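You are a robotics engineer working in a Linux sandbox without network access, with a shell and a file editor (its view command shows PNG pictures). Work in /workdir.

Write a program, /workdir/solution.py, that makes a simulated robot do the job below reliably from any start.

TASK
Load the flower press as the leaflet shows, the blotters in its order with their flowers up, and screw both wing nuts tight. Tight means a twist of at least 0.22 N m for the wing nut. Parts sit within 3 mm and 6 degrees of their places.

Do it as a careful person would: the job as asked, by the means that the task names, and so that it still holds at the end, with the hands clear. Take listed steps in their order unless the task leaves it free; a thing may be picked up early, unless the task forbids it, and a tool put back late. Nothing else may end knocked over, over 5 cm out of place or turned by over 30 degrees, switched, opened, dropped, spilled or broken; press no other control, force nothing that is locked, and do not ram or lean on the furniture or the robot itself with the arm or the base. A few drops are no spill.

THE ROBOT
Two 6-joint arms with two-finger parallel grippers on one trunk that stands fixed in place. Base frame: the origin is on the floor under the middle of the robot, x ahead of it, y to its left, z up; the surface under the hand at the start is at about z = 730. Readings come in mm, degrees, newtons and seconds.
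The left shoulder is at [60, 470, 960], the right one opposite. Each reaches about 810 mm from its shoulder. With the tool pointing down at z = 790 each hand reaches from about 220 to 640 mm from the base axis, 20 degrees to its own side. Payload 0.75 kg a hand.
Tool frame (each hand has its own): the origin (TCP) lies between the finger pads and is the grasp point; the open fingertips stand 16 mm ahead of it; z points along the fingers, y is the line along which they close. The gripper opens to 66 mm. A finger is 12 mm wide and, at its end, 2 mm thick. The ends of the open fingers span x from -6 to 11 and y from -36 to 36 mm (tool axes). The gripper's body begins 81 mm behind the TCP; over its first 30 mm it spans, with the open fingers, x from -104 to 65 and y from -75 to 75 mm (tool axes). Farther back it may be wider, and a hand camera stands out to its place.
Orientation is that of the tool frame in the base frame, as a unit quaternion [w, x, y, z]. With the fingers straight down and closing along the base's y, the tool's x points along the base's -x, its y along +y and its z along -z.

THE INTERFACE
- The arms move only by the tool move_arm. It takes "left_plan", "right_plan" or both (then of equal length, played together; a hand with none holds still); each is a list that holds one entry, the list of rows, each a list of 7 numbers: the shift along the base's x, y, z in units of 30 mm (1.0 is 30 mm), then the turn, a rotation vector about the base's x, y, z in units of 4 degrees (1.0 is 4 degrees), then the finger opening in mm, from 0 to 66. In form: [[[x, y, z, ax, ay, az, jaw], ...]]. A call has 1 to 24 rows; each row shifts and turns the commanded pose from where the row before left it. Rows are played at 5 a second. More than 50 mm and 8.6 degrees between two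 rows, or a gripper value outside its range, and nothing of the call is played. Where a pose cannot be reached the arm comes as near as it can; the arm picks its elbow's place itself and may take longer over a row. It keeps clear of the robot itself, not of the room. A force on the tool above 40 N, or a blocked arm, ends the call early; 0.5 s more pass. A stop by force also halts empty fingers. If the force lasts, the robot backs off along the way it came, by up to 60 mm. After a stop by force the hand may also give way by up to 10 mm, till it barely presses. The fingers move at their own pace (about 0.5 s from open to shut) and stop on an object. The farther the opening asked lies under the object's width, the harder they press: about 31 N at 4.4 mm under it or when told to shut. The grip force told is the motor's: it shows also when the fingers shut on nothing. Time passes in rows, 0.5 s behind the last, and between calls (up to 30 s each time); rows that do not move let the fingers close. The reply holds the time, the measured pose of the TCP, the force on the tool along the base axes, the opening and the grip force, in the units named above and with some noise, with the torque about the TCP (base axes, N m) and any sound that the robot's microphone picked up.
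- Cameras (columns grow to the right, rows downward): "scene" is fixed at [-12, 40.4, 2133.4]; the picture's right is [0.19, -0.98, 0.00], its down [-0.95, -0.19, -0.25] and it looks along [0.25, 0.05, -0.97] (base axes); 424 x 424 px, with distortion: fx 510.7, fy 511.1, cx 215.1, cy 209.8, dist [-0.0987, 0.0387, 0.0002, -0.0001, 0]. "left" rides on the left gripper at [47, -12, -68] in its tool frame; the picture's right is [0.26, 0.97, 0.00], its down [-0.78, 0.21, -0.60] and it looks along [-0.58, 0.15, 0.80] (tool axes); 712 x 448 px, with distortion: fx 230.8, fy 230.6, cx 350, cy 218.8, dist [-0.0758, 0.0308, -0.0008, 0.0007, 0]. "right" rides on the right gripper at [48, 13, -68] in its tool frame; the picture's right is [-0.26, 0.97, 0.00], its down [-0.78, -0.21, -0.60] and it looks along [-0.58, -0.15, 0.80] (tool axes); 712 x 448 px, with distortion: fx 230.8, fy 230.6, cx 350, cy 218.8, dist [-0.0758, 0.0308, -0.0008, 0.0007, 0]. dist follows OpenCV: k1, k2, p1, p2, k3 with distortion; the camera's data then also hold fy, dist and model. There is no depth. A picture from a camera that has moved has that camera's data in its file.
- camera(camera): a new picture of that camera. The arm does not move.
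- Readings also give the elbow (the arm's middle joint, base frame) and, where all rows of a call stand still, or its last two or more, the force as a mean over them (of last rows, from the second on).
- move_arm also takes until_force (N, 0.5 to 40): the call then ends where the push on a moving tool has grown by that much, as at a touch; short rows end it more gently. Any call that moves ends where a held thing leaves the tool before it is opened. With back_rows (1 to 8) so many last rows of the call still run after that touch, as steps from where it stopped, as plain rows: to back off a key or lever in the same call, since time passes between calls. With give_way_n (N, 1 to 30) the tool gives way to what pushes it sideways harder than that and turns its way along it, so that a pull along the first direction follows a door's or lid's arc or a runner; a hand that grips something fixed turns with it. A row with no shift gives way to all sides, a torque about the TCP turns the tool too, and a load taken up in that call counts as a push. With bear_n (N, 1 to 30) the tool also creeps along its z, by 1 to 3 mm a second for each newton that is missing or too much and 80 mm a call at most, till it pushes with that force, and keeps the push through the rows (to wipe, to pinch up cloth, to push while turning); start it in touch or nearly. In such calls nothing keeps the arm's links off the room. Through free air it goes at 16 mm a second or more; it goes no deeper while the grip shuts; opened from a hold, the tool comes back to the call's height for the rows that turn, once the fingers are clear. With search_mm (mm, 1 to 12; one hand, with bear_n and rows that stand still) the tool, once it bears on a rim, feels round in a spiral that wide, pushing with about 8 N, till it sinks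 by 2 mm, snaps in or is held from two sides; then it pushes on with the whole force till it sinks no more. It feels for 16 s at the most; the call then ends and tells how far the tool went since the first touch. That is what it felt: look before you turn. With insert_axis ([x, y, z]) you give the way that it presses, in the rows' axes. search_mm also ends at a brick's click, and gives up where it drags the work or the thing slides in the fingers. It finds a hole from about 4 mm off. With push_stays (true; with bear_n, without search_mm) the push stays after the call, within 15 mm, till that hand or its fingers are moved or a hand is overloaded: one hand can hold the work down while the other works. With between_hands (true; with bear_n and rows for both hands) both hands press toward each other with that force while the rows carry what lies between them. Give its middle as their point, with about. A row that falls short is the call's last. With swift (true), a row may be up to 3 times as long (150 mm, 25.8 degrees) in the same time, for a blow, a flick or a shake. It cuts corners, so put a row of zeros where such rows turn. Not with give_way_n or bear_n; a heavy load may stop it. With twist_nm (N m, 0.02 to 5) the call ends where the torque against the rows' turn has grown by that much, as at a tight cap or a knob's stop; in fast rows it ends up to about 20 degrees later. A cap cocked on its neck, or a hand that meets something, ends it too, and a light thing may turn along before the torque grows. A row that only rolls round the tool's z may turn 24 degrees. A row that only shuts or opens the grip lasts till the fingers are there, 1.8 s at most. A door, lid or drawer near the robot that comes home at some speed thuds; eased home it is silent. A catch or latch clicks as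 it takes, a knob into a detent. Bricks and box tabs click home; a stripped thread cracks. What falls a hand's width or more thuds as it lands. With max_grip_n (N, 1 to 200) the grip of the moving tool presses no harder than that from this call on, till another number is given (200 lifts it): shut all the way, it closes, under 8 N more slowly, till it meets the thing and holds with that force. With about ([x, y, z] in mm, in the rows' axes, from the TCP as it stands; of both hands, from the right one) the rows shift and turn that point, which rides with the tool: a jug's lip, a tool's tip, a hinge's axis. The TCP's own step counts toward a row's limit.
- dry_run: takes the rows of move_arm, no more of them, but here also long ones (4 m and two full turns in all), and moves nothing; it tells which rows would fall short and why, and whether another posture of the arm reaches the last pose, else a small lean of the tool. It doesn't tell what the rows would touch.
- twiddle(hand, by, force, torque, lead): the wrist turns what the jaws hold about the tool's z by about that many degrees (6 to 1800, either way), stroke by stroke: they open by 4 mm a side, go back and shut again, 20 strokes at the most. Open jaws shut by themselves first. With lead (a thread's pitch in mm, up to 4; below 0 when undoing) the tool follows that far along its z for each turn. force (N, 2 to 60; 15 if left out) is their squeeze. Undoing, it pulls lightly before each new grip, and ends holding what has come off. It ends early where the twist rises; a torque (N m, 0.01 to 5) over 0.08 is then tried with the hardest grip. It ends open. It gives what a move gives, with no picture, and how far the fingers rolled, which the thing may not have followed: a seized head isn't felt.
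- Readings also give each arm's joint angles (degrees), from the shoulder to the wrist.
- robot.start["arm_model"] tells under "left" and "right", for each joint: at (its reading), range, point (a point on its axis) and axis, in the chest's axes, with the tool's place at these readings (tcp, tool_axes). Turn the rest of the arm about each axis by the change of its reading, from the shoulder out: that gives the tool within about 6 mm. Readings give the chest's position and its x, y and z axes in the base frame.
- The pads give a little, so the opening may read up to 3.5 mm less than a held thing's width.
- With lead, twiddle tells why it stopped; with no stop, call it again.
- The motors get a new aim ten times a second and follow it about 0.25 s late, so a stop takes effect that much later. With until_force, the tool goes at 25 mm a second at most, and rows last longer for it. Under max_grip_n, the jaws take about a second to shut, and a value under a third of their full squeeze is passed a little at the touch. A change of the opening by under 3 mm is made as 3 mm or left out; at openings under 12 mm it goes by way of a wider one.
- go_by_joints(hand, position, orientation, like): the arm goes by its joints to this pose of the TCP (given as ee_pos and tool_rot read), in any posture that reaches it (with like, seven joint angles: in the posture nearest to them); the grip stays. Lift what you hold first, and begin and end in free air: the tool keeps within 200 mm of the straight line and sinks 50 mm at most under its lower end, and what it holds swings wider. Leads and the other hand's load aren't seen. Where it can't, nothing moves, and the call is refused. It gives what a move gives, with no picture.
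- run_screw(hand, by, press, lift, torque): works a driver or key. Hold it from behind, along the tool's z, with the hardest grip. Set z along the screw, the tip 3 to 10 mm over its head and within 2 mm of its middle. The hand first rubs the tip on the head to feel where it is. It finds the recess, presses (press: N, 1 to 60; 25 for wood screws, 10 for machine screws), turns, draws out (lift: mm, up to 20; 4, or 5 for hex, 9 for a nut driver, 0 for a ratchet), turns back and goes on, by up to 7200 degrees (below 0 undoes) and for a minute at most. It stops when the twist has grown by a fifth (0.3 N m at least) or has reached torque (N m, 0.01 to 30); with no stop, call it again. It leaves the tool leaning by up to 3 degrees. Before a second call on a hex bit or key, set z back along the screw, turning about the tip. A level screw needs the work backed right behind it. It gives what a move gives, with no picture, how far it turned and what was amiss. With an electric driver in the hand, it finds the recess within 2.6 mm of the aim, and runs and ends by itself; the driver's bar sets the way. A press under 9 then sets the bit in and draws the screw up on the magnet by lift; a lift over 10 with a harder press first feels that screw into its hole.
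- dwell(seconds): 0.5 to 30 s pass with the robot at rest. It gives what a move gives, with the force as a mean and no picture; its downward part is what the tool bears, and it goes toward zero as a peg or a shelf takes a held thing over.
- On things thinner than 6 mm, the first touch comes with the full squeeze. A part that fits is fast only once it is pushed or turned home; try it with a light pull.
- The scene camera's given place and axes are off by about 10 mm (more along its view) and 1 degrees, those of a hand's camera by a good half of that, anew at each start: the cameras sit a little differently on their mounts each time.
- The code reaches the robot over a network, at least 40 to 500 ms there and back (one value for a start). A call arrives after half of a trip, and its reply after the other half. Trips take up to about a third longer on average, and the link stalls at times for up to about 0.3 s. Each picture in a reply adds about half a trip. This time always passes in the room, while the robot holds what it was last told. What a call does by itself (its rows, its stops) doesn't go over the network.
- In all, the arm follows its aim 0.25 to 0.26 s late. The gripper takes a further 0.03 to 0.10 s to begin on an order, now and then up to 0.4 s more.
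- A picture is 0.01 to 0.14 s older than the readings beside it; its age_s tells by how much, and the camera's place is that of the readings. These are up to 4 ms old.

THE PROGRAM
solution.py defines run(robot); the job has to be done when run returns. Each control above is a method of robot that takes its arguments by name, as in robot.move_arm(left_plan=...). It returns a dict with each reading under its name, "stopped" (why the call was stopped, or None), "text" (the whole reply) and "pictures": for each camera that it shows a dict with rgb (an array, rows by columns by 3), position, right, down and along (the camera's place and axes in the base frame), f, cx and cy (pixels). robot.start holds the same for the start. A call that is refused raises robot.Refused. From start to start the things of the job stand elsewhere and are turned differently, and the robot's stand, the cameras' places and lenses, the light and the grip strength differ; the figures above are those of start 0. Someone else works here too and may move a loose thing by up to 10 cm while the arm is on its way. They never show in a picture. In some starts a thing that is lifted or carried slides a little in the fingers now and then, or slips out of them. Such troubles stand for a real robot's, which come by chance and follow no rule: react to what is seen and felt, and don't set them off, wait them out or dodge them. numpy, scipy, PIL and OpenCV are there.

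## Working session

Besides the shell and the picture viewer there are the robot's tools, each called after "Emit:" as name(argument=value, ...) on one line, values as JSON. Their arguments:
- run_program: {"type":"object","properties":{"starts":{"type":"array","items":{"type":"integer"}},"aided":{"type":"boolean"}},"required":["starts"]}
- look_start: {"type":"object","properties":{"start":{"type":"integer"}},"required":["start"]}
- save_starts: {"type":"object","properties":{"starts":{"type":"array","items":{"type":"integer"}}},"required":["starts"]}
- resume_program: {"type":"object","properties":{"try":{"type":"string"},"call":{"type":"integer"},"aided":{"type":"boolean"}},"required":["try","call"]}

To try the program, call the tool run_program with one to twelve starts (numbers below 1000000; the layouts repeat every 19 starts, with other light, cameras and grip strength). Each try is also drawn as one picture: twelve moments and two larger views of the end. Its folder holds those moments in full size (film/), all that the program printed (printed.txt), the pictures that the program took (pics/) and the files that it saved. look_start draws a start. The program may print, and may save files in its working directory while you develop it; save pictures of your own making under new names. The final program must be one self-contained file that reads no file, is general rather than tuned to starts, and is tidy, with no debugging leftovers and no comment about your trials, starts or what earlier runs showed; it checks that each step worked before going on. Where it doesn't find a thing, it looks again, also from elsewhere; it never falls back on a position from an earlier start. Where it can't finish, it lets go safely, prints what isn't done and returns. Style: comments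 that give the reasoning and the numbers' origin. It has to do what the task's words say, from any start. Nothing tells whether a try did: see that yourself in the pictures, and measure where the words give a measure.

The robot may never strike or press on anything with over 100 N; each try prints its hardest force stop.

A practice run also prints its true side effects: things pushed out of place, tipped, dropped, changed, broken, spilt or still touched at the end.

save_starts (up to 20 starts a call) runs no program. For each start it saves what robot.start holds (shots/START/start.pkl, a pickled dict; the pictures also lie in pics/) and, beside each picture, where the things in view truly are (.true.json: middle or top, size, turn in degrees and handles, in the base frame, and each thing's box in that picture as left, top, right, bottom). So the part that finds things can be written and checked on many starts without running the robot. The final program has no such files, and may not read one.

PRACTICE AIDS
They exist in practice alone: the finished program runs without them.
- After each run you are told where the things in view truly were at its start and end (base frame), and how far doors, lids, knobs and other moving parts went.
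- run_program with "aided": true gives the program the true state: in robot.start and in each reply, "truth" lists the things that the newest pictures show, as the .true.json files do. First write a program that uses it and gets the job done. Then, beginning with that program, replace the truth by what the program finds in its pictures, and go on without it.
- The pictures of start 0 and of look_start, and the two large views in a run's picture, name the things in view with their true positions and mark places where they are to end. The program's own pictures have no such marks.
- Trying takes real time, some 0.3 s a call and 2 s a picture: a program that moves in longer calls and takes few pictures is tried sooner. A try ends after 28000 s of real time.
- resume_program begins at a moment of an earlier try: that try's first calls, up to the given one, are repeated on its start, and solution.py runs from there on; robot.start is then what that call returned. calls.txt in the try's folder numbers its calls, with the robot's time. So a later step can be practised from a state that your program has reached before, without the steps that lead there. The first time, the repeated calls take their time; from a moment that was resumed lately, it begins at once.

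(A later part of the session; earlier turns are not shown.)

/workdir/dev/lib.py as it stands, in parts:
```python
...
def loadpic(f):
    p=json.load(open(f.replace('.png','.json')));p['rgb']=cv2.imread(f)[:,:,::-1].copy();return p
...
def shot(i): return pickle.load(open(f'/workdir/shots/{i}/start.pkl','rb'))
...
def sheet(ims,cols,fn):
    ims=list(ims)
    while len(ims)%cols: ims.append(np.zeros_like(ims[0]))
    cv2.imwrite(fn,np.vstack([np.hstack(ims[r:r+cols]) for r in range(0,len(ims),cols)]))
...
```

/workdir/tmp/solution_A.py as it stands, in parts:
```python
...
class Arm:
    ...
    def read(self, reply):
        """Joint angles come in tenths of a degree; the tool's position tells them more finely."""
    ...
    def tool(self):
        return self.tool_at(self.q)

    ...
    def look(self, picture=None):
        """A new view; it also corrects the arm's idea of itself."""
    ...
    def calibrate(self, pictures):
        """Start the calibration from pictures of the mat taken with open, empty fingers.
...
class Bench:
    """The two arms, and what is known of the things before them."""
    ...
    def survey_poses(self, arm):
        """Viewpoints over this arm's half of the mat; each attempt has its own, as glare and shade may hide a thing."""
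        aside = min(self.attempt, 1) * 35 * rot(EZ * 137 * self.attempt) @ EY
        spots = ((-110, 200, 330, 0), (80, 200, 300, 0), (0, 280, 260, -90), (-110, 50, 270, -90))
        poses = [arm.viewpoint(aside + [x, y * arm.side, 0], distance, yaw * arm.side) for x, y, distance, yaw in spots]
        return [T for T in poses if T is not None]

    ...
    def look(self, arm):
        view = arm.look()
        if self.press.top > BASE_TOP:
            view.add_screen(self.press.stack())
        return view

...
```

Emit:
run_program(starts=[391,380,386,393,394,396,397,398,390,392,382,388], aided=false)

```text
start 391: the program ran to its end; ended at 1797 s after 1109 calls; force stops 0; side effects: none; picture: runs/038_start391/film.png
truly, at the start (base frame, mm): corrugated card middle [356.0, 360.0, 751.0], turned -90.0 degrees; white blotter middle [439.0, -200.0, 751.0], turned -90.0 degrees; corrugated card middle [522.0, 360.0, 751.0], turned -90.0 degrees; pink blotter middle [605.0, -200.0, 751.0], turned -90.0 degrees; corrugated card middle [356.0, -200.0, 751.0], turned -90.0 degrees; blue blotter middle [439.0, 360.0, 751.0], turned -90.0 degrees; corrugated card middle [605.0, 360.0, 751.0], turned -90.0 degrees; press top board middle [522.0, -200.0, 755.0], turned -90.0 degrees; washer middle [375.0, 195.0, 748.0], turned -90.0 degrees; washer middle [375.0, -35.0, 748.0], turned -90.0 degrees; wing nut middle [621.0, 49.0, 746.0], turned 21.0 degrees; wing nut middle [584.0, 190.0, 746.0], turned -43.0 degrees; press base middle [500.0, 80.0, 774.0], turned -90.0 degrees; green craft board middle [480.0, 80.0, 739.0], turned -90.0 degrees
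truly, at the end (base frame, mm): corrugated card middle [460.0, 121.0, 774.0], turned -123.0 degrees; white blotter middle [459.0, 121.0, 763.0], turned -123.0 degrees; corrugated card middle [459.0, 121.0, 759.0], turned -123.0 degrees; pink blotter middle [460.0, 121.0, 770.0], turned -123.0 degrees; corrugated card middle [459.0, 122.0, 781.0], turned -123.0 degrees; blue blotter middle [460.0, 121.0, 778.0], turned -123.0 degrees; corrugated card middle [459.0, 121.0, 766.0], turned -123.0 degrees; press top board middle [459.0, 122.0, 789.0], turned -124.0 degrees; washer middle [501.0, 184.0, 797.0], turned -112.0 degrees; washer middle [417.0, 58.0, 797.0], turned -162.0 degrees; wing nut middle [417.0, 57.0, 808.0], turned 148.0 degrees; wing nut middle [501.0, 184.0, 808.0], turned 161.0 degrees; teal painting shirt middle [572.0, -679.0, 762.0], its own corners (two of the hem, then the upper outer ends) [[651.0, -675.0, 731.0], [579.0, -683.0, 731.0], [523.0, -581.0, 731.0], [627.0, -756.0, 731.0]], the middle of its top edge [488.0, -657.0, 735.0], 20% lying open; press base middle [459.0, 121.0, 774.0], turned -123.0 degrees
Looking again, because the right arm was stopped: stopped in row 7 (right hand): the held thing left the tool; the commanded pose is now the measured one.
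Looking again, because the right arm was stopped: stopped in row 8 (right hand): the held thing left the tool; the commanded pose is now the measured one.
Looking again, because the wing nut isn't where it was.
Looking again, because the wing nut isn't on its bolt.
A wing nut is tight, at 0.33 N m.
A wing nut is tight, at 0.36 N m.

start 380: the program ran to its end; ended at 1508 s after 916 calls; force stops 0; side effects: none; picture: runs/038_start380/film.png
truly, at the start (base frame, mm): corrugated card middle [256.0, 360.0, 751.0], turned -90.0 degrees; white blotter middle [339.0, -200.0, 751.0], turned -90.0 degrees; corrugated card middle [422.0, 360.0, 751.0], turned -90.0 degrees; pink blotter middle [504.0, -200.0, 751.0], turned -90.0 degrees; corrugated card middle [256.0, -200.0, 751.0], turned -90.0 degrees; blue blotter middle [339.0, 360.0, 751.0], turned -90.0 degrees; corrugated card middle [505.0, 360.0, 751.0], turned -90.0 degrees; press top board middle [422.0, -200.0, 755.0], turned -90.0 degrees; washer middle [275.0, 195.0, 748.0], turned -90.0 degrees; washer middle [275.0, -35.0, 748.0], turned -90.0 degrees; wing nut middle [323.0, 68.0, 746.0], turned -44.0 degrees; wing nut middle [389.0, 223.0, 746.0], turned -169.0 degrees; press base middle [400.0, 80.0, 774.0], turned -90.0 degrees; green craft board middle [380.0, 80.0, 739.0], turned -90.0 degrees
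truly, at the end (base frame, mm): corrugated card middle [399.0, 80.0, 774.0], turned -90.0 degrees; white blotter middle [399.0, 77.0, 763.0], turned -90.0 degrees; corrugated card middle [399.0, 80.0, 759.0], turned -90.0 degrees; pink blotter middle [399.0, 78.0, 770.0], turned -90.0 degrees; corrugated card middle [399.0, 78.0, 781.0], turned -90.0 degrees; blue blotter middle [399.0, 80.0, 778.0], turned -90.0 degrees; corrugated card middle [399.0, 80.0, 766.0], turned -90.0 degrees; press top board middle [399.0, 77.0, 789.0], turned -90.0 degrees; washer middle [398.0, 155.0, 797.0], turned -41.0 degrees; washer middle [398.0, 3.0, 797.0], turned -126.0 degrees; wing nut middle [398.0, 3.0, 808.0], turned 152.0 degrees; wing nut middle [397.0, 155.0, 808.0], turned -28.0 degrees; teal painting shirt middle [472.0, -679.0, 762.0], its own corners (two of the hem, then the upper outer ends) [[551.0, -675.0, 731.0], [479.0, -683.0, 731.0], [423.0, -581.0, 731.0], [527.0, -756.0, 731.0]], the middle of its top edge [388.0, -657.0, 735.0], 20% lying open
A wing nut is tight, at 0.33 N m.
A wing nut is tight, at 0.38 N m.

start 386: the program ran to its end; ended at 1814 s after 1059 calls; force stops 0; side effects: none; picture: runs/038_start386/film.png
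truly, at the start (base frame, mm): corrugated card middle [306.0, 310.0, 751.0], turned -90.0 degrees; white blotter middle [389.0, -250.0, 751.0], turned -90.0 degrees; corrugated card middle [472.0, 310.0, 751.0], turned -90.0 degrees; pink blotter middle [554.0, -250.0, 751.0], turned -90.0 degrees; corrugated card middle [306.0, -250.0, 751.0], turned -90.0 degrees; blue blotter middle [389.0, 310.0, 751.0], turned -90.0 degrees; corrugated card middle [555.0, 310.0, 751.0], turned -90.0 degrees; press top board middle [472.0, -250.0, 755.0], turned -90.0 degrees; washer middle [325.0, 145.0, 748.0], turned -90.0 degrees; washer middle [325.0, -85.0, 748.0], turned -90.0 degrees; wing nut middle [251.0, 331.0, 737.0], turned 103.0 degrees; wing nut middle [358.0, 9.0, 746.0], turned 137.0 degrees; press base middle [450.0, 30.0, 774.0], turned -90.0 degrees; green craft board middle [430.0, 30.0, 739.0], turned -90.0 degrees
truly, at the end (base frame, mm): corrugated card middle [449.0, 30.0, 781.0], turned -90.0 degrees; white blotter middle [448.0, 30.0, 763.0], turned -90.0 degrees; corrugated card middle [448.0, 32.0, 759.0], turned -90.0 degrees; pink blotter middle [448.0, 31.0, 770.0], turned -90.0 degrees; corrugated card middle [448.0, 31.0, 774.0], turned -90.0 degrees; blue blotter middle [449.0, 30.0, 778.0], turned -90.0 degrees; corrugated card middle [448.0, 32.0, 766.0], turned -90.0 degrees; press top board middle [449.0, 32.0, 789.0], turned -90.0 degrees; washer middle [448.0, 107.0, 797.0], turned -44.0 degrees; washer middle [448.0, -45.0, 797.0], turned -125.0 degrees; wing nut middle [448.0, 107.0, 808.0], turned 143.0 degrees; wing nut middle [448.0, -45.0, 808.0], turned 54.0 degrees; teal painting shirt middle [522.0, -729.0, 762.0],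 its own corners (two of the hem, then the upper outer ends) [[601.0, -725.0, 731.0], [529.0, -733.0, 731.0], [473.0, -631.0, 731.0], [577.0, -806.0, 731.0]], the middle of its top edge [438.0, -707.0, 735.0], 20% lying open
Looking again, because the card isn't in the fingers as it was.
Looking again, because the left arm was stopped: stopped in row 7 (left hand): the held thing left the tool; the commanded pose is now the measured one.
Looking again, because the left arm was stopped: stopped in row 9 (left hand): the held thing left the tool; the commanded pose is now the measured one.
Looking again, because no wing nut is in sight.
A wing nut is tight, at 0.32 N m.
A wing nut is tight, at 0.32 N m.

start 393: the program ran to its end; ended at 1639 s after 1099 calls; force stops 0; side effects: none; picture: runs/038_start393/film.png
truly, at the start (base frame, mm): corrugated card middle [306.0, 310.0, 751.0], turned -90.0 degrees; white blotter middle [389.0, -250.0, 751.0], turned -90.0 degrees; corrugated card middle [472.0, 310.0, 751.0], turned -90.0 degrees; pink blotter middle [555.0, -250.0, 751.0], turned -90.0 degrees; corrugated card middle [306.0, -250.0, 751.0], turned -90.0 degrees; blue blotter middle [389.0, 310.0, 751.0], turned -90.0 degrees; corrugated card middle [555.0, 310.0, 751.0], turned -90.0 degrees; press top board middle [472.0, -250.0, 755.0], turned -90.0 degrees; washer middle [325.0, 145.0, 748.0], turned -90.0 degrees; washer middle [325.0, -85.0, 748.0], turned -90.0 degrees; wing nut middle [554.0, 105.0, 746.0], turned 88.0 degrees; wing nut middle [255.0, 113.0, 740.0], turned 90.0 degrees; press base middle [450.0, 30.0, 774.0], turned -90.0 degrees; green craft board middle [430.0, 30.0, 739.0], turned -90.0 degrees
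truly, at the end (base frame, mm): corrugated card middle [448.0, 32.0, 781.0], turned -90.0 degrees; white blotter middle [448.0, 31.0, 763.0], turned -90.0 degrees; corrugated card middle [448.0, 32.0, 759.0], turned -90.0 degrees; pink blotter middle [448.0, 32.0, 770.0], turned -90.0 degrees; corrugated card middle [448.0, 31.0, 774.0], turned -90.0 degrees; blue blotter middle [448.0, 31.0, 778.0], turned -90.0 degrees; corrugated card middle [448.0, 32.0, 766.0], turned -90.0 degrees; press top board middle [450.0, 32.0, 789.0], turned -90.0 degrees; washer middle [449.0, 107.0, 797.0], turned -37.0 degrees; washer middle [449.0, -44.0, 797.0], turned -130.0 degrees; wing nut middle [449.0, 107.0, 808.0], turned 141.0 degrees; wing nut middle [449.0, -45.0, 808.0], turned -128.0 degrees; teal painting shirt middle [522.0, -729.0, 762.0], its own corners (two of the hem, then the upper outer ends) [[601.0, -725.0, 731.0], [529.0, -733.0, 731.0], [473.0, -631.0, 731.0], [577.0, -806.0, 731.0]], the middle of its top edge [438.0, -707.0, 735.0], 20% lying open
Looking again, because the wing nut isn't on its bolt.
A wing nut is tight, at 0.34 N m.
A wing nut is tight, at 0.33 N m.

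start 394: the program ran to its end; ended at 1807 s after 835 calls; force stops 0; side effects: none; picture: runs/038_start394/film.png
truly, at the start (base frame, mm): corrugated card middle [306.0, 310.0, 751.0], turned -90.0 degrees; white blotter middle [389.0, -250.0, 751.0], turned -90.0 degrees; corrugated card middle [472.0, 310.0, 751.0], turned -90.0 degrees; pink blotter middle [555.0, -250.0, 751.0], turned -90.0 degrees; corrugated card middle [306.0, -250.0, 751.0], turned -90.0 degrees; blue blotter middle [389.0, 310.0, 751.0], turned -90.0 degrees; corrugated card middle [555.0, 310.0, 751.0], turned -90.0 degrees; press top board middle [472.0, -250.0, 755.0], turned -90.0 degrees; washer middle [325.0, 145.0, 748.0], turned -90.0 degrees; washer middle [325.0, -85.0, 748.0], turned -90.0 degrees; wing nut middle [556.0, 163.0, 746.0], turned 132.0 degrees; wing nut middle [251.0, 212.0, 737.0], turned 94.0 degrees; press base middle [450.0, 30.0, 774.0], turned -90.0 degrees; green craft board middle [430.0, 30.0, 739.0], turned -90.0 degrees
truly, at the end (base frame, mm): corrugated card middle [443.0, 31.0, 781.0], turned -94.0 degrees; white blotter middle [442.0, 31.0, 763.0], turned -94.0 degrees; corrugated card middle [441.0, 33.0, 759.0], turned -94.0 degrees; pink blotter middle [442.0, 32.0, 770.0], turned -94.0 degrees; corrugated card middle [441.0, 31.0, 773.0], turned -94.0 degrees; blue blotter middle [441.0, 32.0, 777.0], turned -94.0 degrees; corrugated card middle [442.0, 33.0, 766.0], turned -94.0 degrees; press top board middle [442.0, 33.0, 789.0], turned -94.0 degrees; washer middle [447.0, 108.0, 796.0], turned -45.0 degrees; washer middle [437.0, -44.0, 796.0], turned -134.0 degrees; wing nut middle [448.0, 108.0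, 813.0], turned -111.0 degrees; wing nut middle [359.0, -37.0, 745.0], turned -149.0 degrees; teal painting shirt middle [522.0, -729.0, 762.0], its own corners (two of the hem, then the upper outer ends) [[601.0, -725.0, 731.0], [529.0, -733.0, 731.0], [473.0, -631.0, 731.0], [577.0, -806.0, 731.0]], the middle of its top edge [438.0, -707.0, 735.0], 20% lying open
Looking again, because the wing nut isn't where it was put.
Looking again, because no wing nut is in sight.
Looking again, because no wing nut is in sight.
Looking again, because no wing nut is in sight.
Looking again, because no wing nut is in sight.
Looking again, because no wing nut is in sight.
Looking again, because no wing nut is in sight.
Stopped because no wing nut is in sight. Not done: setting on wing nut 2; running the left nut down; running the right nut down; tightening the right nut; tightening the left nut; sliding the press back.

start 396: the program ran to its end; ended at 1529 s after 977 calls; force stops 0; side effects: none; picture: runs/038_start396/film.png
truly, at the start (base frame, mm): corrugated card middle [256.0, 310.0, 751.0], turned -90.0 degrees; white blotter middle [339.0, -250.0, 751.0], turned -90.0 degrees; corrugated card middle [422.0, 310.0, 751.0], turned -90.0 degrees; pink blotter middle [504.0, -250.0, 751.0], turned -90.0 degrees; corrugated card middle [256.0, -250.0, 751.0], turned -90.0 degrees; blue blotter middle [339.0, 310.0, 751.0], turned -90.0 degrees; corrugated card middle [505.0, 310.0, 751.0], turned -90.0 degrees; press top board middle [422.0, -250.0, 755.0], turned -90.0 degrees; washer middle [275.0, 145.0, 748.0], turned -90.0 degrees; washer middle [275.0, -85.0, 748.0], turned -90.0 degrees; wing nut middle [287.0, 24.0, 746.0], turned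 -134.0 degrees; wing nut middle [334.0, 78.0, 746.0], turned -61.0 degrees; press base middle [400.0, 30.0, 774.0], turned -90.0 degrees; green craft board middle [380.0, 30.0, 739.0], turned -90.0 degrees; flower press leaflet middle [719.0, 70.0, 863.0], turned -94.0 degrees
truly, at the end (base frame, mm): corrugated card middle [398.0, 28.0, 781.0], turned -90.0 degrees; white blotter middle [398.0, 27.0, 763.0], turned -90.0 degrees; corrugated card middle [398.0, 28.0, 759.0], turned -90.0 degrees; pink blotter middle [398.0, 28.0, 770.0], turned -90.0 degrees; corrugated card middle [398.0, 26.0, 774.0], turned -90.0 degrees; blue blotter middle [398.0, 28.0, 778.0], turned -90.0 degrees; corrugated card middle [398.0, 28.0, 766.0], turned -90.0 degrees; press top board middle [398.0, 26.0, 789.0], turned -90.0 degrees; washer middle [399.0, 104.0, 797.0], turned -44.0 degrees; washer middle [398.0, -48.0, 797.0], turned -126.0 degrees; wing nut middle [399.0, -48.0, 808.0], turned 63.0 degrees; wing nut middle [399.0, 104.0, 808.0], turned 144.0 degrees
Looking again, because the wing nut doesn't go over the bolts.
A wing nut is tight, at 0.32 N m.
A wing nut is tight, at 0.32 N m.

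start 397: the program ran to its end; ended at 1157 s after 655 calls; force stops 0; side effects: none; picture: runs/038_start397/film.png
truly, at the start (base frame, mm): corrugated card middle [305.0, 410.0, 751.0], turned -90.0 degrees; white blotter middle [389.0, -150.0, 751.0], turned -90.0 degrees; corrugated card middle [471.0, 410.0, 751.0], turned -90.0 degrees; pink blotter middle [555.0, -150.0, 751.0], turned -90.0 degrees; corrugated card middle [306.0, -150.0, 751.0], turned -90.0 degrees; blue blotter middle [388.0, 410.0, 751.0], turned -90.0 degrees; corrugated card middle [554.0, 410.0, 751.0], turned -90.0 degrees; press top board middle [472.0, -150.0, 755.0], turned -90.0 degrees; washer middle [325.0, 245.0, 748.0], turned -90.0 degrees; washer middle [325.0, 15.0, 748.0], turned -90.0 degrees; wing nut middle [488.0, -3.0, 746.0], turned 175.0 degrees; wing nut middle [361.0, 157.0, 746.0], turned 36.0 degrees; press base middle [450.0, 130.0, 774.0], turned -90.0 degrees; green craft board middle [430.0, 130.0, 739.0], turned -90.0 degrees; flower press leaflet middle [742.0, 222.0, 863.0], turned -91.0 degrees
truly, at the end (base frame, mm): corrugated card middle [451.0, 129.0, 781.0], turned -90.0 degrees; white blotter middle [450.0, 128.0, 763.0], turned -90.0 degrees; corrugated card middle [449.0, 130.0, 759.0], turned -90.0 degrees; pink blotter middle [449.0, 129.0, 770.0], turned -90.0 degrees; corrugated card middle [451.0, 129.0, 773.0], turned -90.0 degrees; blue blotter middle [449.0, 129.0, 777.0], turned -90.0 degrees; corrugated card middle [450.0, 129.0, 766.0], turned -90.0 degrees; press top board middle [449.0, 128.0, 789.0], turned -90.0 degrees; washer middle [449.0, 205.0, 796.0], turned -32.0 degrees; washer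 middle [458.0, 48.0, 803.0], turned -15.0 degrees; wing nut middle [490.0, -3.0, 746.0], turned 175.0 degrees; wing nut middle [363.0, 158.0, 746.0], turned 36.0 degrees; teal painting shirt middle [522.0, -629.0, 762.0], its own corners (two of the hem, then the upper outer ends) [[601.0, -624.0, 731.0], [529.0, -633.0, 731.0], [473.0, -531.0, 731.0], [577.0, -706.0, 731.0]], the middle of its top edge [438.0, -607.0, 735.0], 20% lying open
Looking again, because the washer isn't on the top board.
Looking again, because the washer isn't on the top board.
Looking again, because the washer isn't on the top board.
Looking again, because the washer isn't on the top board.
Looking again, because the washer isn't on the top board.
Looking again, because the washer isn't on the top board.
Looking again, because the washer isn't on the top board.
Stopped because the washer isn't on the top board. Not done: putting on the right washer; looking for the wing nuts; setting on wing nut 1; setting on wing nut 2; running the left nut down; running the right nut down; tightening the right nut; tightening the left nut; sliding the press back.

start 398: the program ran to its end; ended at 1602 s after 792 calls; force stops 0; side effects: none; picture: runs/038_start398/film.png
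truly, at the start (base frame, mm): corrugated card middle [256.0, 410.0, 751.0], turned -90.0 degrees; white blotter middle [339.0, -150.0, 751.0], turned -90.0 degrees; corrugated card middle [422.0, 410.0, 751.0], turned -90.0 degrees; pink blotter middle [505.0, -150.0, 751.0], turned -90.0 degrees; corrugated card middle [256.0, -150.0, 751.0], turned -90.0 degrees; blue blotter middle [339.0, 410.0, 751.0], turned -90.0 degrees; corrugated card middle [505.0, 410.0, 751.0], turned -90.0 degrees; press top board middle [422.0, -150.0, 755.0], turned -90.0 degrees; washer middle [275.0, 245.0, 748.0], turned -90.0 degrees; washer middle [275.0, 15.0, 748.0], turned -90.0 degrees; wing nut middle [204.0, 192.0, 738.0], turned 64.0 degrees; wing nut middle [511.0, 252.0, 746.0], turned 130.0 degrees; press base middle [400.0, 130.0, 774.0], turned -90.0 degrees; green craft board middle [380.0, 130.0, 739.0], turned -90.0 degrees
truly, at the end (base frame, mm): corrugated card middle [398.0, 131.0, 781.0], turned -91.0 degrees; white blotter middle [396.0, 130.0, 763.0], turned -90.0 degrees; corrugated card middle [396.0, 132.0, 759.0], turned -90.0 degrees; pink blotter middle [396.0, 130.0, 770.0], turned -91.0 degrees; corrugated card middle [398.0, 130.0, 773.0], turned -91.0 degrees; blue blotter middle [397.0, 130.0, 777.0], turned -91.0 degrees; corrugated card middle [397.0, 130.0, 766.0], turned -91.0 degrees; press top board middle [397.0, 131.0, 789.0], turned -91.0 degrees; washer middle [398.0, 207.0, 796.0], turned -41.0 degrees; washer middle [395.0, 55.0, 796.0], turned -43.0 degrees; wing nut middle [204.0, 192.0, 738.0], turned 65.0 degrees; wing nut middle [398.0, 207.0, 813.0], turned -103.0 degrees
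Looking again, because the right arm was stopped: stopped in row 9 (right hand): the held thing left the tool; the commanded pose is now the measured one.
Looking again, because the left arm was stopped: out of reach.
Looking again, because the left arm was stopped: out of reach.
Looking again, because the left arm was stopped: out of reach.
Looking again, because the left arm was stopped: out of reach.
Looking again, because the left arm was stopped: out of reach.
Looking again, because the left arm was stopped: out of reach.
Looking again, because the left arm was stopped: out of reach.
Stopped because the wing nut isn't where it was. Not done: setting on wing nut 2; running the left nut down; running the right nut down; tightening the right nut; tightening the left nut; sliding the press back.

start 390: the program ran to its end; ended at 1621 s after 1037 calls; force stops 0; side effects: none; picture: runs/038_start390/film.png
truly, at the start (base frame, mm): corrugated card middle [256.0, 310.0, 751.0], turned -90.0 degrees; white blotter middle [339.0, -250.0, 751.0], turned -90.0 degrees; corrugated card middle [422.0, 310.0, 751.0], turned -90.0 degrees; pink blotter middle [505.0, -250.0, 751.0], turned -90.0 degrees; corrugated card middle [256.0, -250.0, 751.0], turned -90.0 degrees; blue blotter middle [339.0, 310.0, 751.0], turned -90.0 degrees; corrugated card middle [505.0, 310.0, 751.0], turned -90.0 degrees; press top board middle [422.0, -250.0, 755.0], turned -90.0 degrees; washer middle [275.0, 145.0, 748.0], turned -90.0 degrees; washer middle [275.0, -85.0, 748.0], turned -90.0 degrees; wing nut middle [213.0, 96.0, 746.0], turned 148.0 degrees; wing nut middle [200.0, 159.0, 740.0], turned 60.0 degrees; press base middle [400.0, 30.0,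 774.0], turned -90.0 degrees; green craft board middle [380.0, 30.0, 739.0], turned -90.0 degrees; flower press leaflet middle [702.0, -80.0, 863.0], turned -86.0 degrees
truly, at the end (base frame, mm): corrugated card middle [402.0, 27.0, 774.0], turned -90.0 degrees; white blotter middle [402.0, 27.0, 763.0], turned -90.0 degrees; corrugated card middle [401.0, 27.0, 759.0], turned -90.0 degrees; pink blotter middle [401.0, 27.0, 770.0], turned -90.0 degrees; corrugated card middle [401.0, 29.0, 781.0], turned -91.0 degrees; blue blotter middle [402.0, 27.0, 778.0], turned -90.0 degrees; corrugated card middle [402.0, 27.0, 766.0], turned -90.0 degrees; press top board middle [401.0, 28.0, 789.0], turned -91.0 degrees; washer middle [401.0, 105.0, 797.0], turned -49.0 degrees; washer middle [401.0, -47.0, 797.0], turned -121.0 degrees; wing nut middle [401.0, 105.0, 808.0], turned 162.0 degrees; wing nut middle [402.0, -47.0, 808.0], turned -107.0 degrees
Looking again, because the left arm was stopped: stopped in row 6 (left hand): the held thing left the tool; the commanded pose is now the measured one.
Looking again, because the wing nut doesn't go over the bolts.
A wing nut is tight, at 0.34 N m.
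A wing nut is tight, at 0.33 N m.

start 392: the program ran to its end; ended at 1393 s after 904 calls; force stops 0; side effects: none; picture: runs/038_start392/film.png
truly, at the start (base frame, mm): corrugated card middle [306.0, 310.0, 751.0], turned -90.0 degrees; white blotter middle [389.0, -250.0, 751.0], turned -90.0 degrees; corrugated card middle [472.0, 310.0, 751.0], turned -90.0 degrees; pink blotter middle [555.0, -250.0, 751.0], turned -90.0 degrees; corrugated card middle [306.0, -250.0, 751.0], turned -90.0 degrees; blue blotter middle [389.0, 310.0, 751.0], turned -90.0 degrees; corrugated card middle [555.0, 310.0, 751.0], turned -90.0 degrees; press top board middle [472.0, -250.0, 755.0], turned -90.0 degrees; washer middle [325.0, 145.0, 748.0], turned -90.0 degrees; washer middle [325.0, -85.0, 748.0], turned -90.0 degrees; wing nut middle [366.0, -104.0, 746.0], turned 70.0 degrees; wing nut middle [598.0, 12.0, 746.0], turned 91.0 degrees; press base middle [450.0, 30.0, 774.0], turned -90.0 degrees; green craft board middle [430.0, 30.0, 739.0], turned -90.0 degrees
truly, at the end (base frame, mm): corrugated card middle [451.0, 30.0, 774.0], turned -91.0 degrees; white blotter middle [449.0, 31.0, 763.0], turned -91.0 degrees; corrugated card middle [449.0, 31.0, 759.0], turned -91.0 degrees; pink blotter middle [449.0, 30.0, 770.0], turned -91.0 degrees; corrugated card middle [450.0, 30.0, 781.0], turned -91.0 degrees; blue blotter middle [450.0, 31.0, 778.0], turned -91.0 degrees; corrugated card middle [450.0, 31.0, 766.0], turned -91.0 degrees; press top board middle [448.0, 29.0, 789.0], turned -91.0 degrees; washer middle [450.0, 106.0, 797.0], turned -42.0 degrees; washer middle [448.0, -46.0, 797.0], turned -157.0 degrees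; wing nut middle [450.0, 106.0, 808.0], turned -16.0 degrees; wing nut middle [448.0, -46.0, 808.0], turned -100.0 degrees; teal painting shirt middle [522.0, -729.0, 762.0], its own corners (two of the hem, then the upper outer ends) [[601.0, -725.0, 731.0], [529.0, -733.0, 731.0], [473.0, -631.0, 731.0], [577.0, -806.0, 731.0]], the middle of its top edge [438.0, -707.0, 735.0], 20% lying open
A wing nut is tight, at 0.33 N m.
A wing nut is tight, at 0.33 N m.

start 382: the program ran to its end; ended at 1752 s after 1111 calls; force stops 0; side effects: none; picture: runs/038_start382/film.png
truly, at the start (base frame, mm): corrugated card middle [305.0, 310.0, 751.0], turned -90.0 degrees; white blotter middle [389.0, -250.0, 751.0], turned -90.0 degrees; corrugated card middle [471.0, 310.0, 751.0], turned -90.0 degrees; pink blotter middle [555.0, -250.0, 751.0], turned -90.0 degrees; corrugated card middle [306.0, -250.0, 751.0], turned -90.0 degrees; blue blotter middle [388.0, 310.0, 751.0], turned -90.0 degrees; corrugated card middle [554.0, 310.0, 751.0], turned -90.0 degrees; press top board middle [472.0, -250.0, 755.0], turned -90.0 degrees; washer middle [325.0, 145.0, 748.0], turned -90.0 degrees; washer middle [325.0, -85.0, 748.0], turned -90.0 degrees; wing nut middle [567.0, 19.0, 746.0], turned 57.0 degrees; wing nut middle [578.0, -62.0, 746.0], turned -165.0 degrees; press base middle [450.0, 30.0, 774.0], turned -90.0 degrees; green craft board middle [430.0, 30.0, 739.0], turned -90.0 degrees
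truly, at the end (base frame, mm): corrugated card middle [448.0, 30.0, 774.0], turned -90.0 degrees; white blotter middle [448.0, 28.0, 763.0], turned -90.0 degrees; corrugated card middle [448.0, 30.0, 759.0], turned -90.0 degrees; pink blotter middle [449.0, 30.0, 770.0], turned -90.0 degrees; corrugated card middle [449.0, 30.0, 781.0], turned -90.0 degrees; blue blotter middle [448.0, 30.0, 778.0], turned -90.0 degrees; corrugated card middle [448.0, 30.0, 766.0], turned -90.0 degrees; press top board middle [449.0, 30.0, 789.0], turned -90.0 degrees; washer middle [448.0, 105.0, 797.0], turned -64.0 degrees; washer middle [448.0, -47.0, 797.0], turned -124.0 degrees; wing nut middle [449.0, 105.0, 808.0], turned 162.0 degrees; wing nut middle [448.0, -47.0, 808.0], turned -107.0 degrees; teal painting shirt middle [522.0, -729.0, 762.0], its own corners (two of the hem, then the upper outer ends) [[601.0, -724.0, 731.0], [529.0, -733.0, 731.0], [473.0, -631.0, 731.0], [577.0, -806.0, 731.0]], the middle of its top edge [438.0, -707.0, 735.0], 20% lying open
Looking again, because the left arm was stopped: stopped in row 9 (left hand): the held thing left the tool; the commanded pose is now the measured one.
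Looking again, because the right arm was stopped: stopped in row 18 (right hand): the held thing left the tool; the commanded pose is now the measured one.
Looking again, because the right arm was stopped: stopped in row 9 (right hand): the held thing left the tool; the commanded pose is now the measured one.
Looking again, because the right arm was stopped: stopped in row 9 (right hand): the held thing left the tool; the commanded pose is now the measured one.
A wing nut is tight, at 0.33 N m.
A wing nut is tight, at 0.33 N m.

start 388: the program ran to its end; ended at 1557 s after 1002 calls; force stops 0; side effects: none; picture: runs/038_start388/film.png
truly, at the start (base frame, mm): corrugated card middle [305.0, 310.0, 751.0], turned -90.0 degrees; white blotter middle [389.0, -250.0, 751.0], turned -90.0 degrees; corrugated card middle [471.0, 310.0, 751.0], turned -90.0 degrees; pink blotter middle [555.0, -250.0, 751.0], turned -90.0 degrees; corrugated card middle [306.0, -250.0, 751.0], turned -90.0 degrees; blue blotter middle [388.0, 310.0, 751.0], turned -90.0 degrees; corrugated card middle [554.0, 310.0, 751.0], turned -90.0 degrees; press top board middle [472.0, -250.0, 755.0], turned -90.0 degrees; washer middle [325.0, 145.0, 748.0], turned -90.0 degrees; washer middle [325.0, -85.0, 748.0], turned -90.0 degrees; wing nut middle [287.0, 60.0, 746.0], turned 142.0 degrees; wing nut middle [538.0, -7.0, 746.0], turned -18.0 degrees; press base middle [450.0, 30.0, 774.0], turned -90.0 degrees; green craft board middle [430.0, 30.0, 739.0], turned -90.0 degrees
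truly, at the end (base frame, mm): corrugated card middle [449.0, 31.0, 774.0], turned -90.0 degrees; white blotter middle [451.0, 30.0, 763.0], turned -90.0 degrees; corrugated card middle [449.0, 32.0, 759.0], turned -90.0 degrees; pink blotter middle [449.0, 30.0, 770.0], turned -90.0 degrees; corrugated card middle [451.0, 31.0, 781.0], turned -90.0 degrees; blue blotter middle [449.0, 31.0, 778.0], turned -90.0 degrees; corrugated card middle [451.0, 30.0, 766.0], turned -90.0 degrees; press top board middle [451.0, 31.0, 789.0], turned -90.0 degrees; washer middle [449.0, 107.0, 797.0], turned -40.0 degrees; washer middle [450.0, -45.0, 797.0], turned -134.0 degrees; wing nut middle [449.0, 107.0, 808.0], turned 154.0 degrees; wing nut middle [450.0, -45.0, 808.0], turned -107.0 degrees; teal painting shirt middle [522.0, -729.0, 762.0], its own corners (two of the hem, then the upper outer ends) [[601.0, -724.0, 731.0], [529.0, -733.0, 731.0], [473.0, -631.0, 731.0], [577.0, -806.0, 731.0]], the middle of its top edge [438.0, -707.0, 735.0], 20% lying open
A wing nut is tight, at 0.33 N m.
A wing nut is tight, at 0.33 N m.
```

```bash
cd /workdir; ls runs/038_start398 | head; ls runs/038_start398/pics | tail -5; sed -n 1,3p runs/038_start398/calls.txt | cut -c1-300; grep -n -i 'reach' runs/038_start398/calls.txt | cut -c1-400 | head; cat dev/calls.py; sed -n 20,140p dev/lib.py | cut -c1-220
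```

```text
calls.txt
film
film.png
pics
printed.txt
solution.py
841_left.png
844_left.json
844_left.png
846_left.json
846_left.png
1 2.9 s move_arm
2 4.0 s go_by_joints
3 5.3 s move_arm
exec(open('/workdir/dev/lib.py').read())
d,a,b=sys.argv[1],int(sys.argv[2]),int(sys.argv[3])
log=pickle.load(open('/workdir/runs/%s/log.pkl'%d,'rb'))['log'];first=int(open('/workdir/runs/%s/out.txt'%d).readline().split()[0])
np.set_printoptions(precision=1)
for n in range(a,b+1):
    name,k,r=log[n-1-first]
    if name=='camera': print(n,'camera');continue
    h='left' if 'left_plan' in k or k.get('hand')=='left' else 'right'
    rows=np.array(k.get(h+'_plan',[[[0]*7]])[0])
    print(n,name[:4],h[0],len(rows),rows[:,:3].sum(0)*30,rows[:,3:6].sum(0)*4,rows[-1,6],r[h+'_ee_pos'],r[h+'_opening'],r[h+'_contact_force'],*([r[h+'_joint angles']] if len(sys.argv)>4 else []))
            for u in view.project(apply(b.T,pts))[e<1]: dot(u,(255,255,0))
    return im
def crop(v,P,w=22,N=330,marks=None):
    c=v.T[:3,3];z=unit(P-c);x=unit(np.cross(z,EZ));y=np.cross(z,x)
    g=(np.arange(N)+.5)/N*2*w-w
    W=P+x*g[None,:,None]+y*g[:,None,None]
    im=cv2.remap(np.clip(v.rgb[:,:,::-1],0,255).astype(np.uint8),v.project(W).astype(np.float32),None,cv2.INTER_CUBIC)
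    if marks is not None:
        for m in marks:
            d=m-c;d=d/(d@z)*norm(P-c);cv2.circle(im,(int((d@x+w)/2/w*N),int((d@y+w)/2/w*N)),1,(0,0,255),-1)
    return im
def sheet(ims,cols,fn):
    ims=list(ims)
    while len(ims)%cols: ims.append(np.zeros_like(ims[0]))
    cv2.imwrite(fn,np.vstack([np.hstack(ims[r:r+cols]) for r in range(0,len(ims),cols)]))
exec(open('/workdir/dev/harness.py').read())
class Friction: pass
class Replay:
    """Plays back a logged try; tolerant of a different number of moves between pictures."""
    class Refused(Exception): pass
    def __init__(s,d,at=0):
        D=pickle.load(open(d+'/log.pkl','rb'));s.start=D['start'];s.log=D['log'];s.i=at;s.last=s.start;s.n=at
        s.files=[f for f in sorted(glob.glob(d+'/pics/*.png'),key=lambda f:int(os.path.basename(f).split('_')[0])) if not os.path.basename(f).startswith('000_')]
        cams=[i for i,e in enumerate(s.log) if e[0]=='camera'];s.files=dict(zip(cams,s.files[-len(cams):] if cams else []))
    def picture(s,i):
        c=s.log[i][1]['camera'];p=dict(s.log[i][2]['pictures'][c]);p['rgb']=cv2.imread(s.files[i])[:,:,::-1].copy();return p
    def camera(s,camera):
        while s.log[s.i][0]!='camera': s.i+=1
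        assert s.log[s.i][1]['camera']==camera,(s.i,camera);s.i+=1;s.n=s.i
        return {'pictures':{camera:s.picture(s.i-1)}}
    def __getattr__(s,name):
        if name.startswith('__'): raise AttributeError(name)
        def call(**k):
            if s.i<len(s.log) and s.log[s.i][0]!='camera': s.last=s.log[s.i][2];s.i+=1;s.n=s.i
            return s.last
        return call
def looks(d,arms=None,R=None,first=0):
    """yield (call number, arm, view) for each hand picture of a try, calibrating as the program does"""
    R=R or Replay(d)
    if arms is None: arms=load_state(d+'/s00_begin.pkl',R).arms
    arms={a.hand:a for a in arms}
    for i,(name,k,r) in enumerate(R.log):
        if name!='camera':
            if isinstance(r,dict) and 'left_opening' in r:
                for a in arms.values(): a.read(r)
        elif k['camera'] in arms and i>=first:
            a=arms[k['camera']];yield i+1,a,R.picture(i)
def show(v,b,w=26,N=300,at=None,label='',dots=True):
    E=b.edges(apply(inv(b.T),v.eye));P=apply(b.T,np.vstack([e[1] for e in E]))
    im=crop(v,apply(b.T,[0,0,10 if getattr(b,'kind','')=='wing nut' else 0]) if at is None else at,w,N,P if dots else None)
    cv2.putText(im,label,(4,14),0,.5,(255,255,255),1);return im
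def kept(d):
    """[(call, name, views, bodies)] of a try, built lazily"""
    return pickle.load(open('/workdir/runs/%s/kept.pkl'%d,'rb'))
_PF={}
def picfile(d,n):
    if d not in _PF:
        log=pickle.load(open('/workdir/runs/%s/log.pkl'%d,'rb'))['log']
        first=int(open('/workdir/runs/%s/out.txt'%d).readline().split()[0])
        cams=[i+1+first for i,e in enumerate(log) if e[0]=='camera']
        fs=sorted(glob.glob('/workdir/runs/%s/pics/*.png'%d),key=lambda f:int(os.path.basename(f).split('_')[0]))
        _PF[d]=dict(zip(cams,fs[-len(cams):]))
    return _PF[d][n]
def revive(d,e):
    n,name,vs,bs=e;bodies=[];views=[]
    for t,k,T,held in bs:
        b=Sheet(k,T) if t=='Sheet' else globals()[t](T)
        if held: b.in_hand=np.eye(4)
        bodies.append(b)
    for vn,T,sc in vs:
        if vn==0: continue
        v=load(picfile(d,vn));v.T=T;v.screens=[(None if o is None else bodies[o],a,t) for o,a,t in sc];views.append(v)
    return views,bodies
def kshow(d,ns,w=26,N=250,cols=5,dots=True,fn='/workdir/tmp/a.png'):
    ims=[]
    for e in kept(d):
        if e[0] in ns:
            vs,bs=revive(d,e)
            for v in vs:
                if not bs: continue
                b=bs[0];at=apply(b.T,[0,0,10 if getattr(b,'kind','')=='wing nut' else 0])
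                im=crop(v,at,w,N)
                if dots:
                    c=v.eye;z=unit(at-c);x=unit(np.cross(z,EZ));y=np.cross(z,x)
                    E=b.edges(apply(inv(b.T),v.eye));P=apply(b.T,np.vstack([q[1] for q in E]));vis=v.shows(P,b)
                    (pts,px,nn),_=match_edges(v,b,2);good=apply(b.T,pts[abs(((v.project(apply(b.T,pts))-px)*nn).sum(1))<1]) if len(pts) else []
                    for Q,col in ((P[~vis],(128,128,128)),(P[vis],(0,0,255)),(good,(255,255,0))):
                        for m in Q:
                            dd=m-c;dd=dd/(dd@z)*norm(at-c);cv2.circle(im,(int((dd@x+w)/2/w*N),int((dd@y+w)/2/w*N)),1,col,-1)
                cv2.putText(im,'%d %s'%(e[0],e[1]),(4,14),0,.5,(255,255,255),1);ims.append(im)
    sheet(ims,cols,fn)
def joint_log(d):
    """per arm: list of dict(n, aims (rows x 6), q0, q, F, T, stopped, opening)"""
    D=pickle.load(open('/workdir/runs/%s/log.pkl'%d,'rb'));st=D['start'];out={}
    for h in HANDS:
        ch=Chain(st,h);cmd=pose(DOWN,st[h+'_ee_pos']);L=out[h]=[]
        def rd(r):
            q=np.array(r[h+'_joint angles'],float)[ch.used];T,J=ch.forward(q);J=J[:3]
            return q+J.T@np.linalg.solve(J@J.T+4*np.eye(3),r[h+'_ee_pos']-T[:3,3])
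        q=rd(st);ok=False
        for n,(name,k,r) in enumerate(D['log'],1):
            if name=='go_by_joints' and k['hand']==h:
                cmd=pose(from_quaternion(k['orientation']),k['position']);ok=True;aims=[ch.inverse(cmd)]
            elif name=='move_arm' and h+'_plan' in k:
                aims=[];prev=ch.inverse(cmd)
                for row in k[h+'_plan'][0]:
                    cmd=moved(cmd,np.r_[np.array(row[:3])*30,np.array(row[3:6])*4]);aims.append(cmd)
                aims=[prev]+[ch.inverse(c) for c in aims[-3:]]
            else: continue
            q1=rd(r)
            L.append(dict(n=n,name=name,aims=np.array(aims),rows=len(k.get(h+'_plan',[[]])[0]),q0=q,q=q1,F=np.array(r[h+'_contact_force']),Tq=np.array(r[h+'_ft_torque']),ok=ok and not r['stopped'],opening=r[h+'_opening']
            if r['stopped']: cmd=ch.forward(q)[0];ok=False
    return out

def from_quaternion(q):
    w, v = q[0], np.array(q[1:], float)
    return rot(unit(v) * 2 * np.degrees(np.arctan2(norm(v), w)))
```

View /workdir/runs/038_start394/film.png

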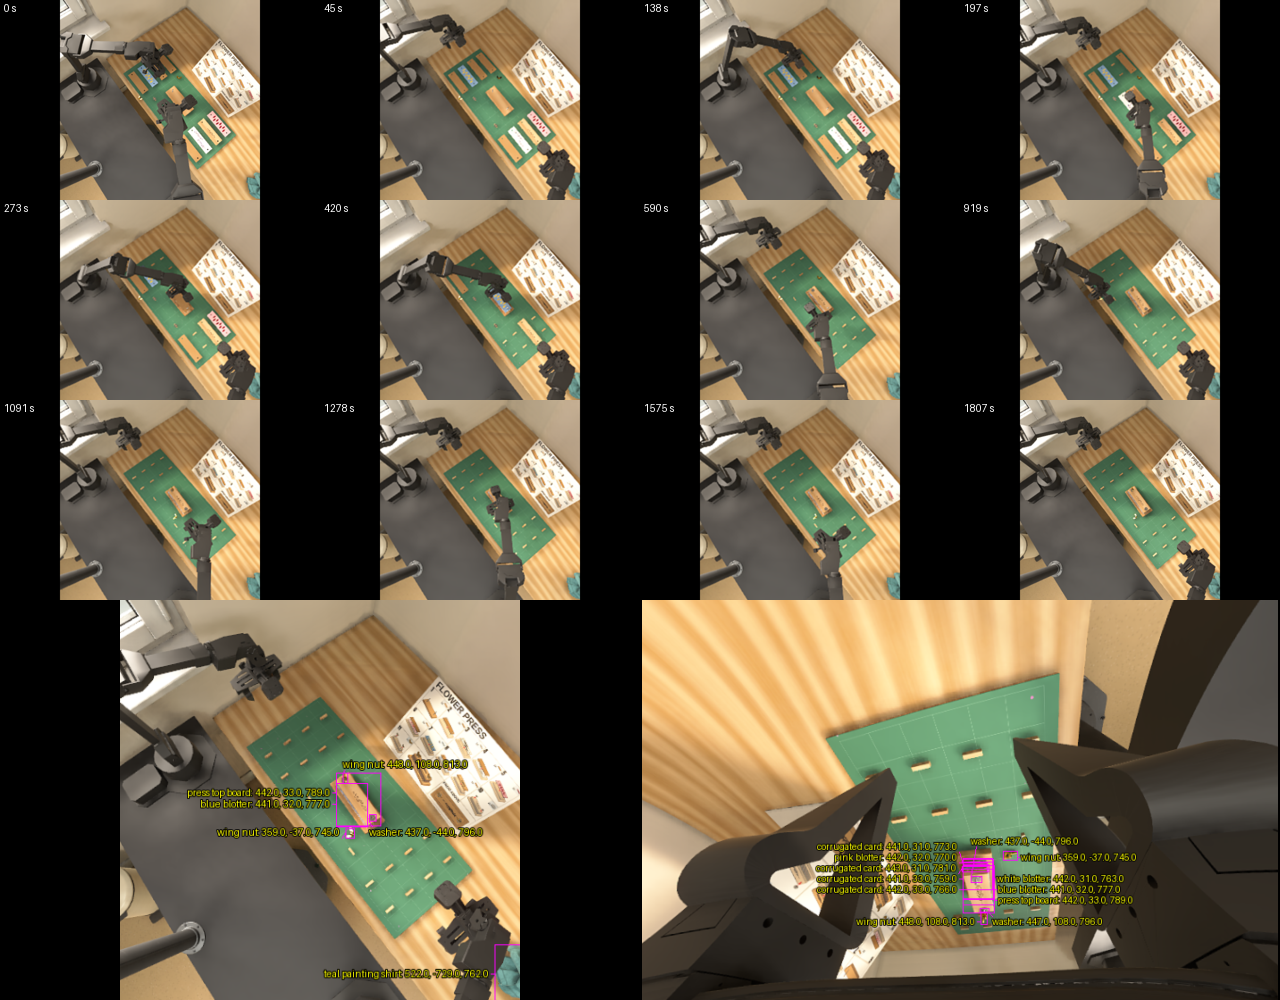

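Emit:
save_starts(starts=[391,394,397,398])

```text
shots/391: start.pkl, pics/000_scene.true.json, pics/000_right.true.json, pics/000_left.true.json
shots/394: start.pkl, pics/000_scene.true.json, pics/000_right.true.json, pics/000_left.true.json
shots/397: start.pkl, pics/000_scene.true.json, pics/000_right.true.json, pics/000_left.true.json
shots/398: start.pkl, pics/000_scene.true.json, pics/000_right.true.json, pics/000_left.true.json
```

```bash
cd /workdir; cat > dev/fin.py <<'EOF'
exec(open('/workdir/dev/lib.py').read())
def note(*a): pass
def keep(*a): pass
class R0:
    class Refused(Exception): pass
def pics(d):
    fs=sorted(glob.glob('/workdir/runs/%s/pics/*.png'%d),key=lambda f:int(os.path.basename(f).split('_')[0]))
    return [(int(os.path.basename(f).split('_')[0]),f[:-4].split('_')[-1],f) for f in fs if not os.path.basename(f).startswith('000')]
def setup(d):
    n=int(d.split('start')[1]);r=R0();r.start=shot(n);b=Bench(r);P=pics(d);views=[]
    for arm in sorted(b.arms,key=lambda arm: arm.side*arm.tool[1,3]):
        k=len(b.survey_poses(arm));ps=[loadpic(f) for _,h,f in P if h==arm.hand][:k]
        views+=arm.calibrate(ps+[r.start['pictures'][arm.hand]])
        for o in b.arms:
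            if not o.calibrated: o.base=arm.base
    b.first=views;return b,P
def getview(b,e,opening=66):
    arm=b.arms[e[1]=='right'];arm.opening=opening;return arm.look(loadpic(e[2]))
def thumbs(es,cols,fn,s=.45):
    ims=[]
    for n,h,f in es:
        im=cv2.resize(cv2.imread(f),None,fx=s,fy=s,interpolation=cv2.INTER_AREA);cv2.putText(im,'%d %s'%(n,h[0]),(4,14),0,.5,(0,0,255),2);ims.append(im)
    sheet(ims,cols,fn)
EOF
python3 - <<'EOF'
exec(open('/workdir/dev/fin.py').read())
for d in ('038_start394','038_start397','038_start398','038_start391'):
    P=pics(d);print(d,len(P),[(n,h[0]) for n,h,f in P[-14:]])
P=pics('038_start394');thumbs(P[-16:],4,'/workdir/tmp/a.png')
P=pics('038_start397');i=len(P)-56;thumbs(P[i-14:i+2],4,'/workdir/tmp/b.png')
EOF
grep -n 'stop\|reach' runs/038_start398/calls.txt | head -3; tail -3 runs/038_start398/calls.txt; cat runs/038_start398/pics/846_left.json | head -40 | tr -d '\n ' | cut -c1-500
```

```text
038_start394 287 [(861, 'l'), (864, 'l'), (867, 'l'), (870, 'l'), (874, 'r'), (876, 'r'), (878, 'r'), (880, 'r'), (882, 'r'), (884, 'r'), (886, 'r'), (888, 'r'), (890, 'r'), (892, 'r')]
038_start397 184 [(660, 'r'), (663, 'r'), (668, 'l'), (671, 'l'), (674, 'l'), (677, 'l'), (682, 'l'), (685, 'l'), (688, 'l'), (691, 'l'), (696, 'r'), (699, 'r'), (702, 'r'), (705, 'r')]
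038_start398 242 [(803, 'l'), (805, 'l'), (813, 'l'), (816, 'l'), (819, 'l'), (822, 'l'), (826, 'r'), (829, 'r'), (832, 'r'), (835, 'r'), (839, 'l'), (841, 'l'), (844, 'l'), (846, 'l')]
038_start391 282 [(1078, 'l'), (1101, 'l'), (1105, 'l'), (1107, 'l'), (1109, 'l'), (1141, 'l'), (1145, 'l'), (1148, 'l'), (1151, 'l'), (1154, 'l'), (1158, 'r'), (1162, 'r'), (1165, 'r'), (1168, 'r')]
790 1596.1 s move_arm
791 1597.4 s move_arm
792 1602.2 s move_arm
{"position":[305.2,208.9,800.3],"right":[0.1883,-0.9067,-0.3773],"down":[-0.1066,-0.4007,0.91],"along":[-0.9763,-0.1311,-0.1722],"f":230.8,"cx":350.0,"cy":218.8,"fy":230.6,"dist":[-0.0758,0.0308,-0.0008,0.0007,0],"model":"radial","age_s":0.048}
```

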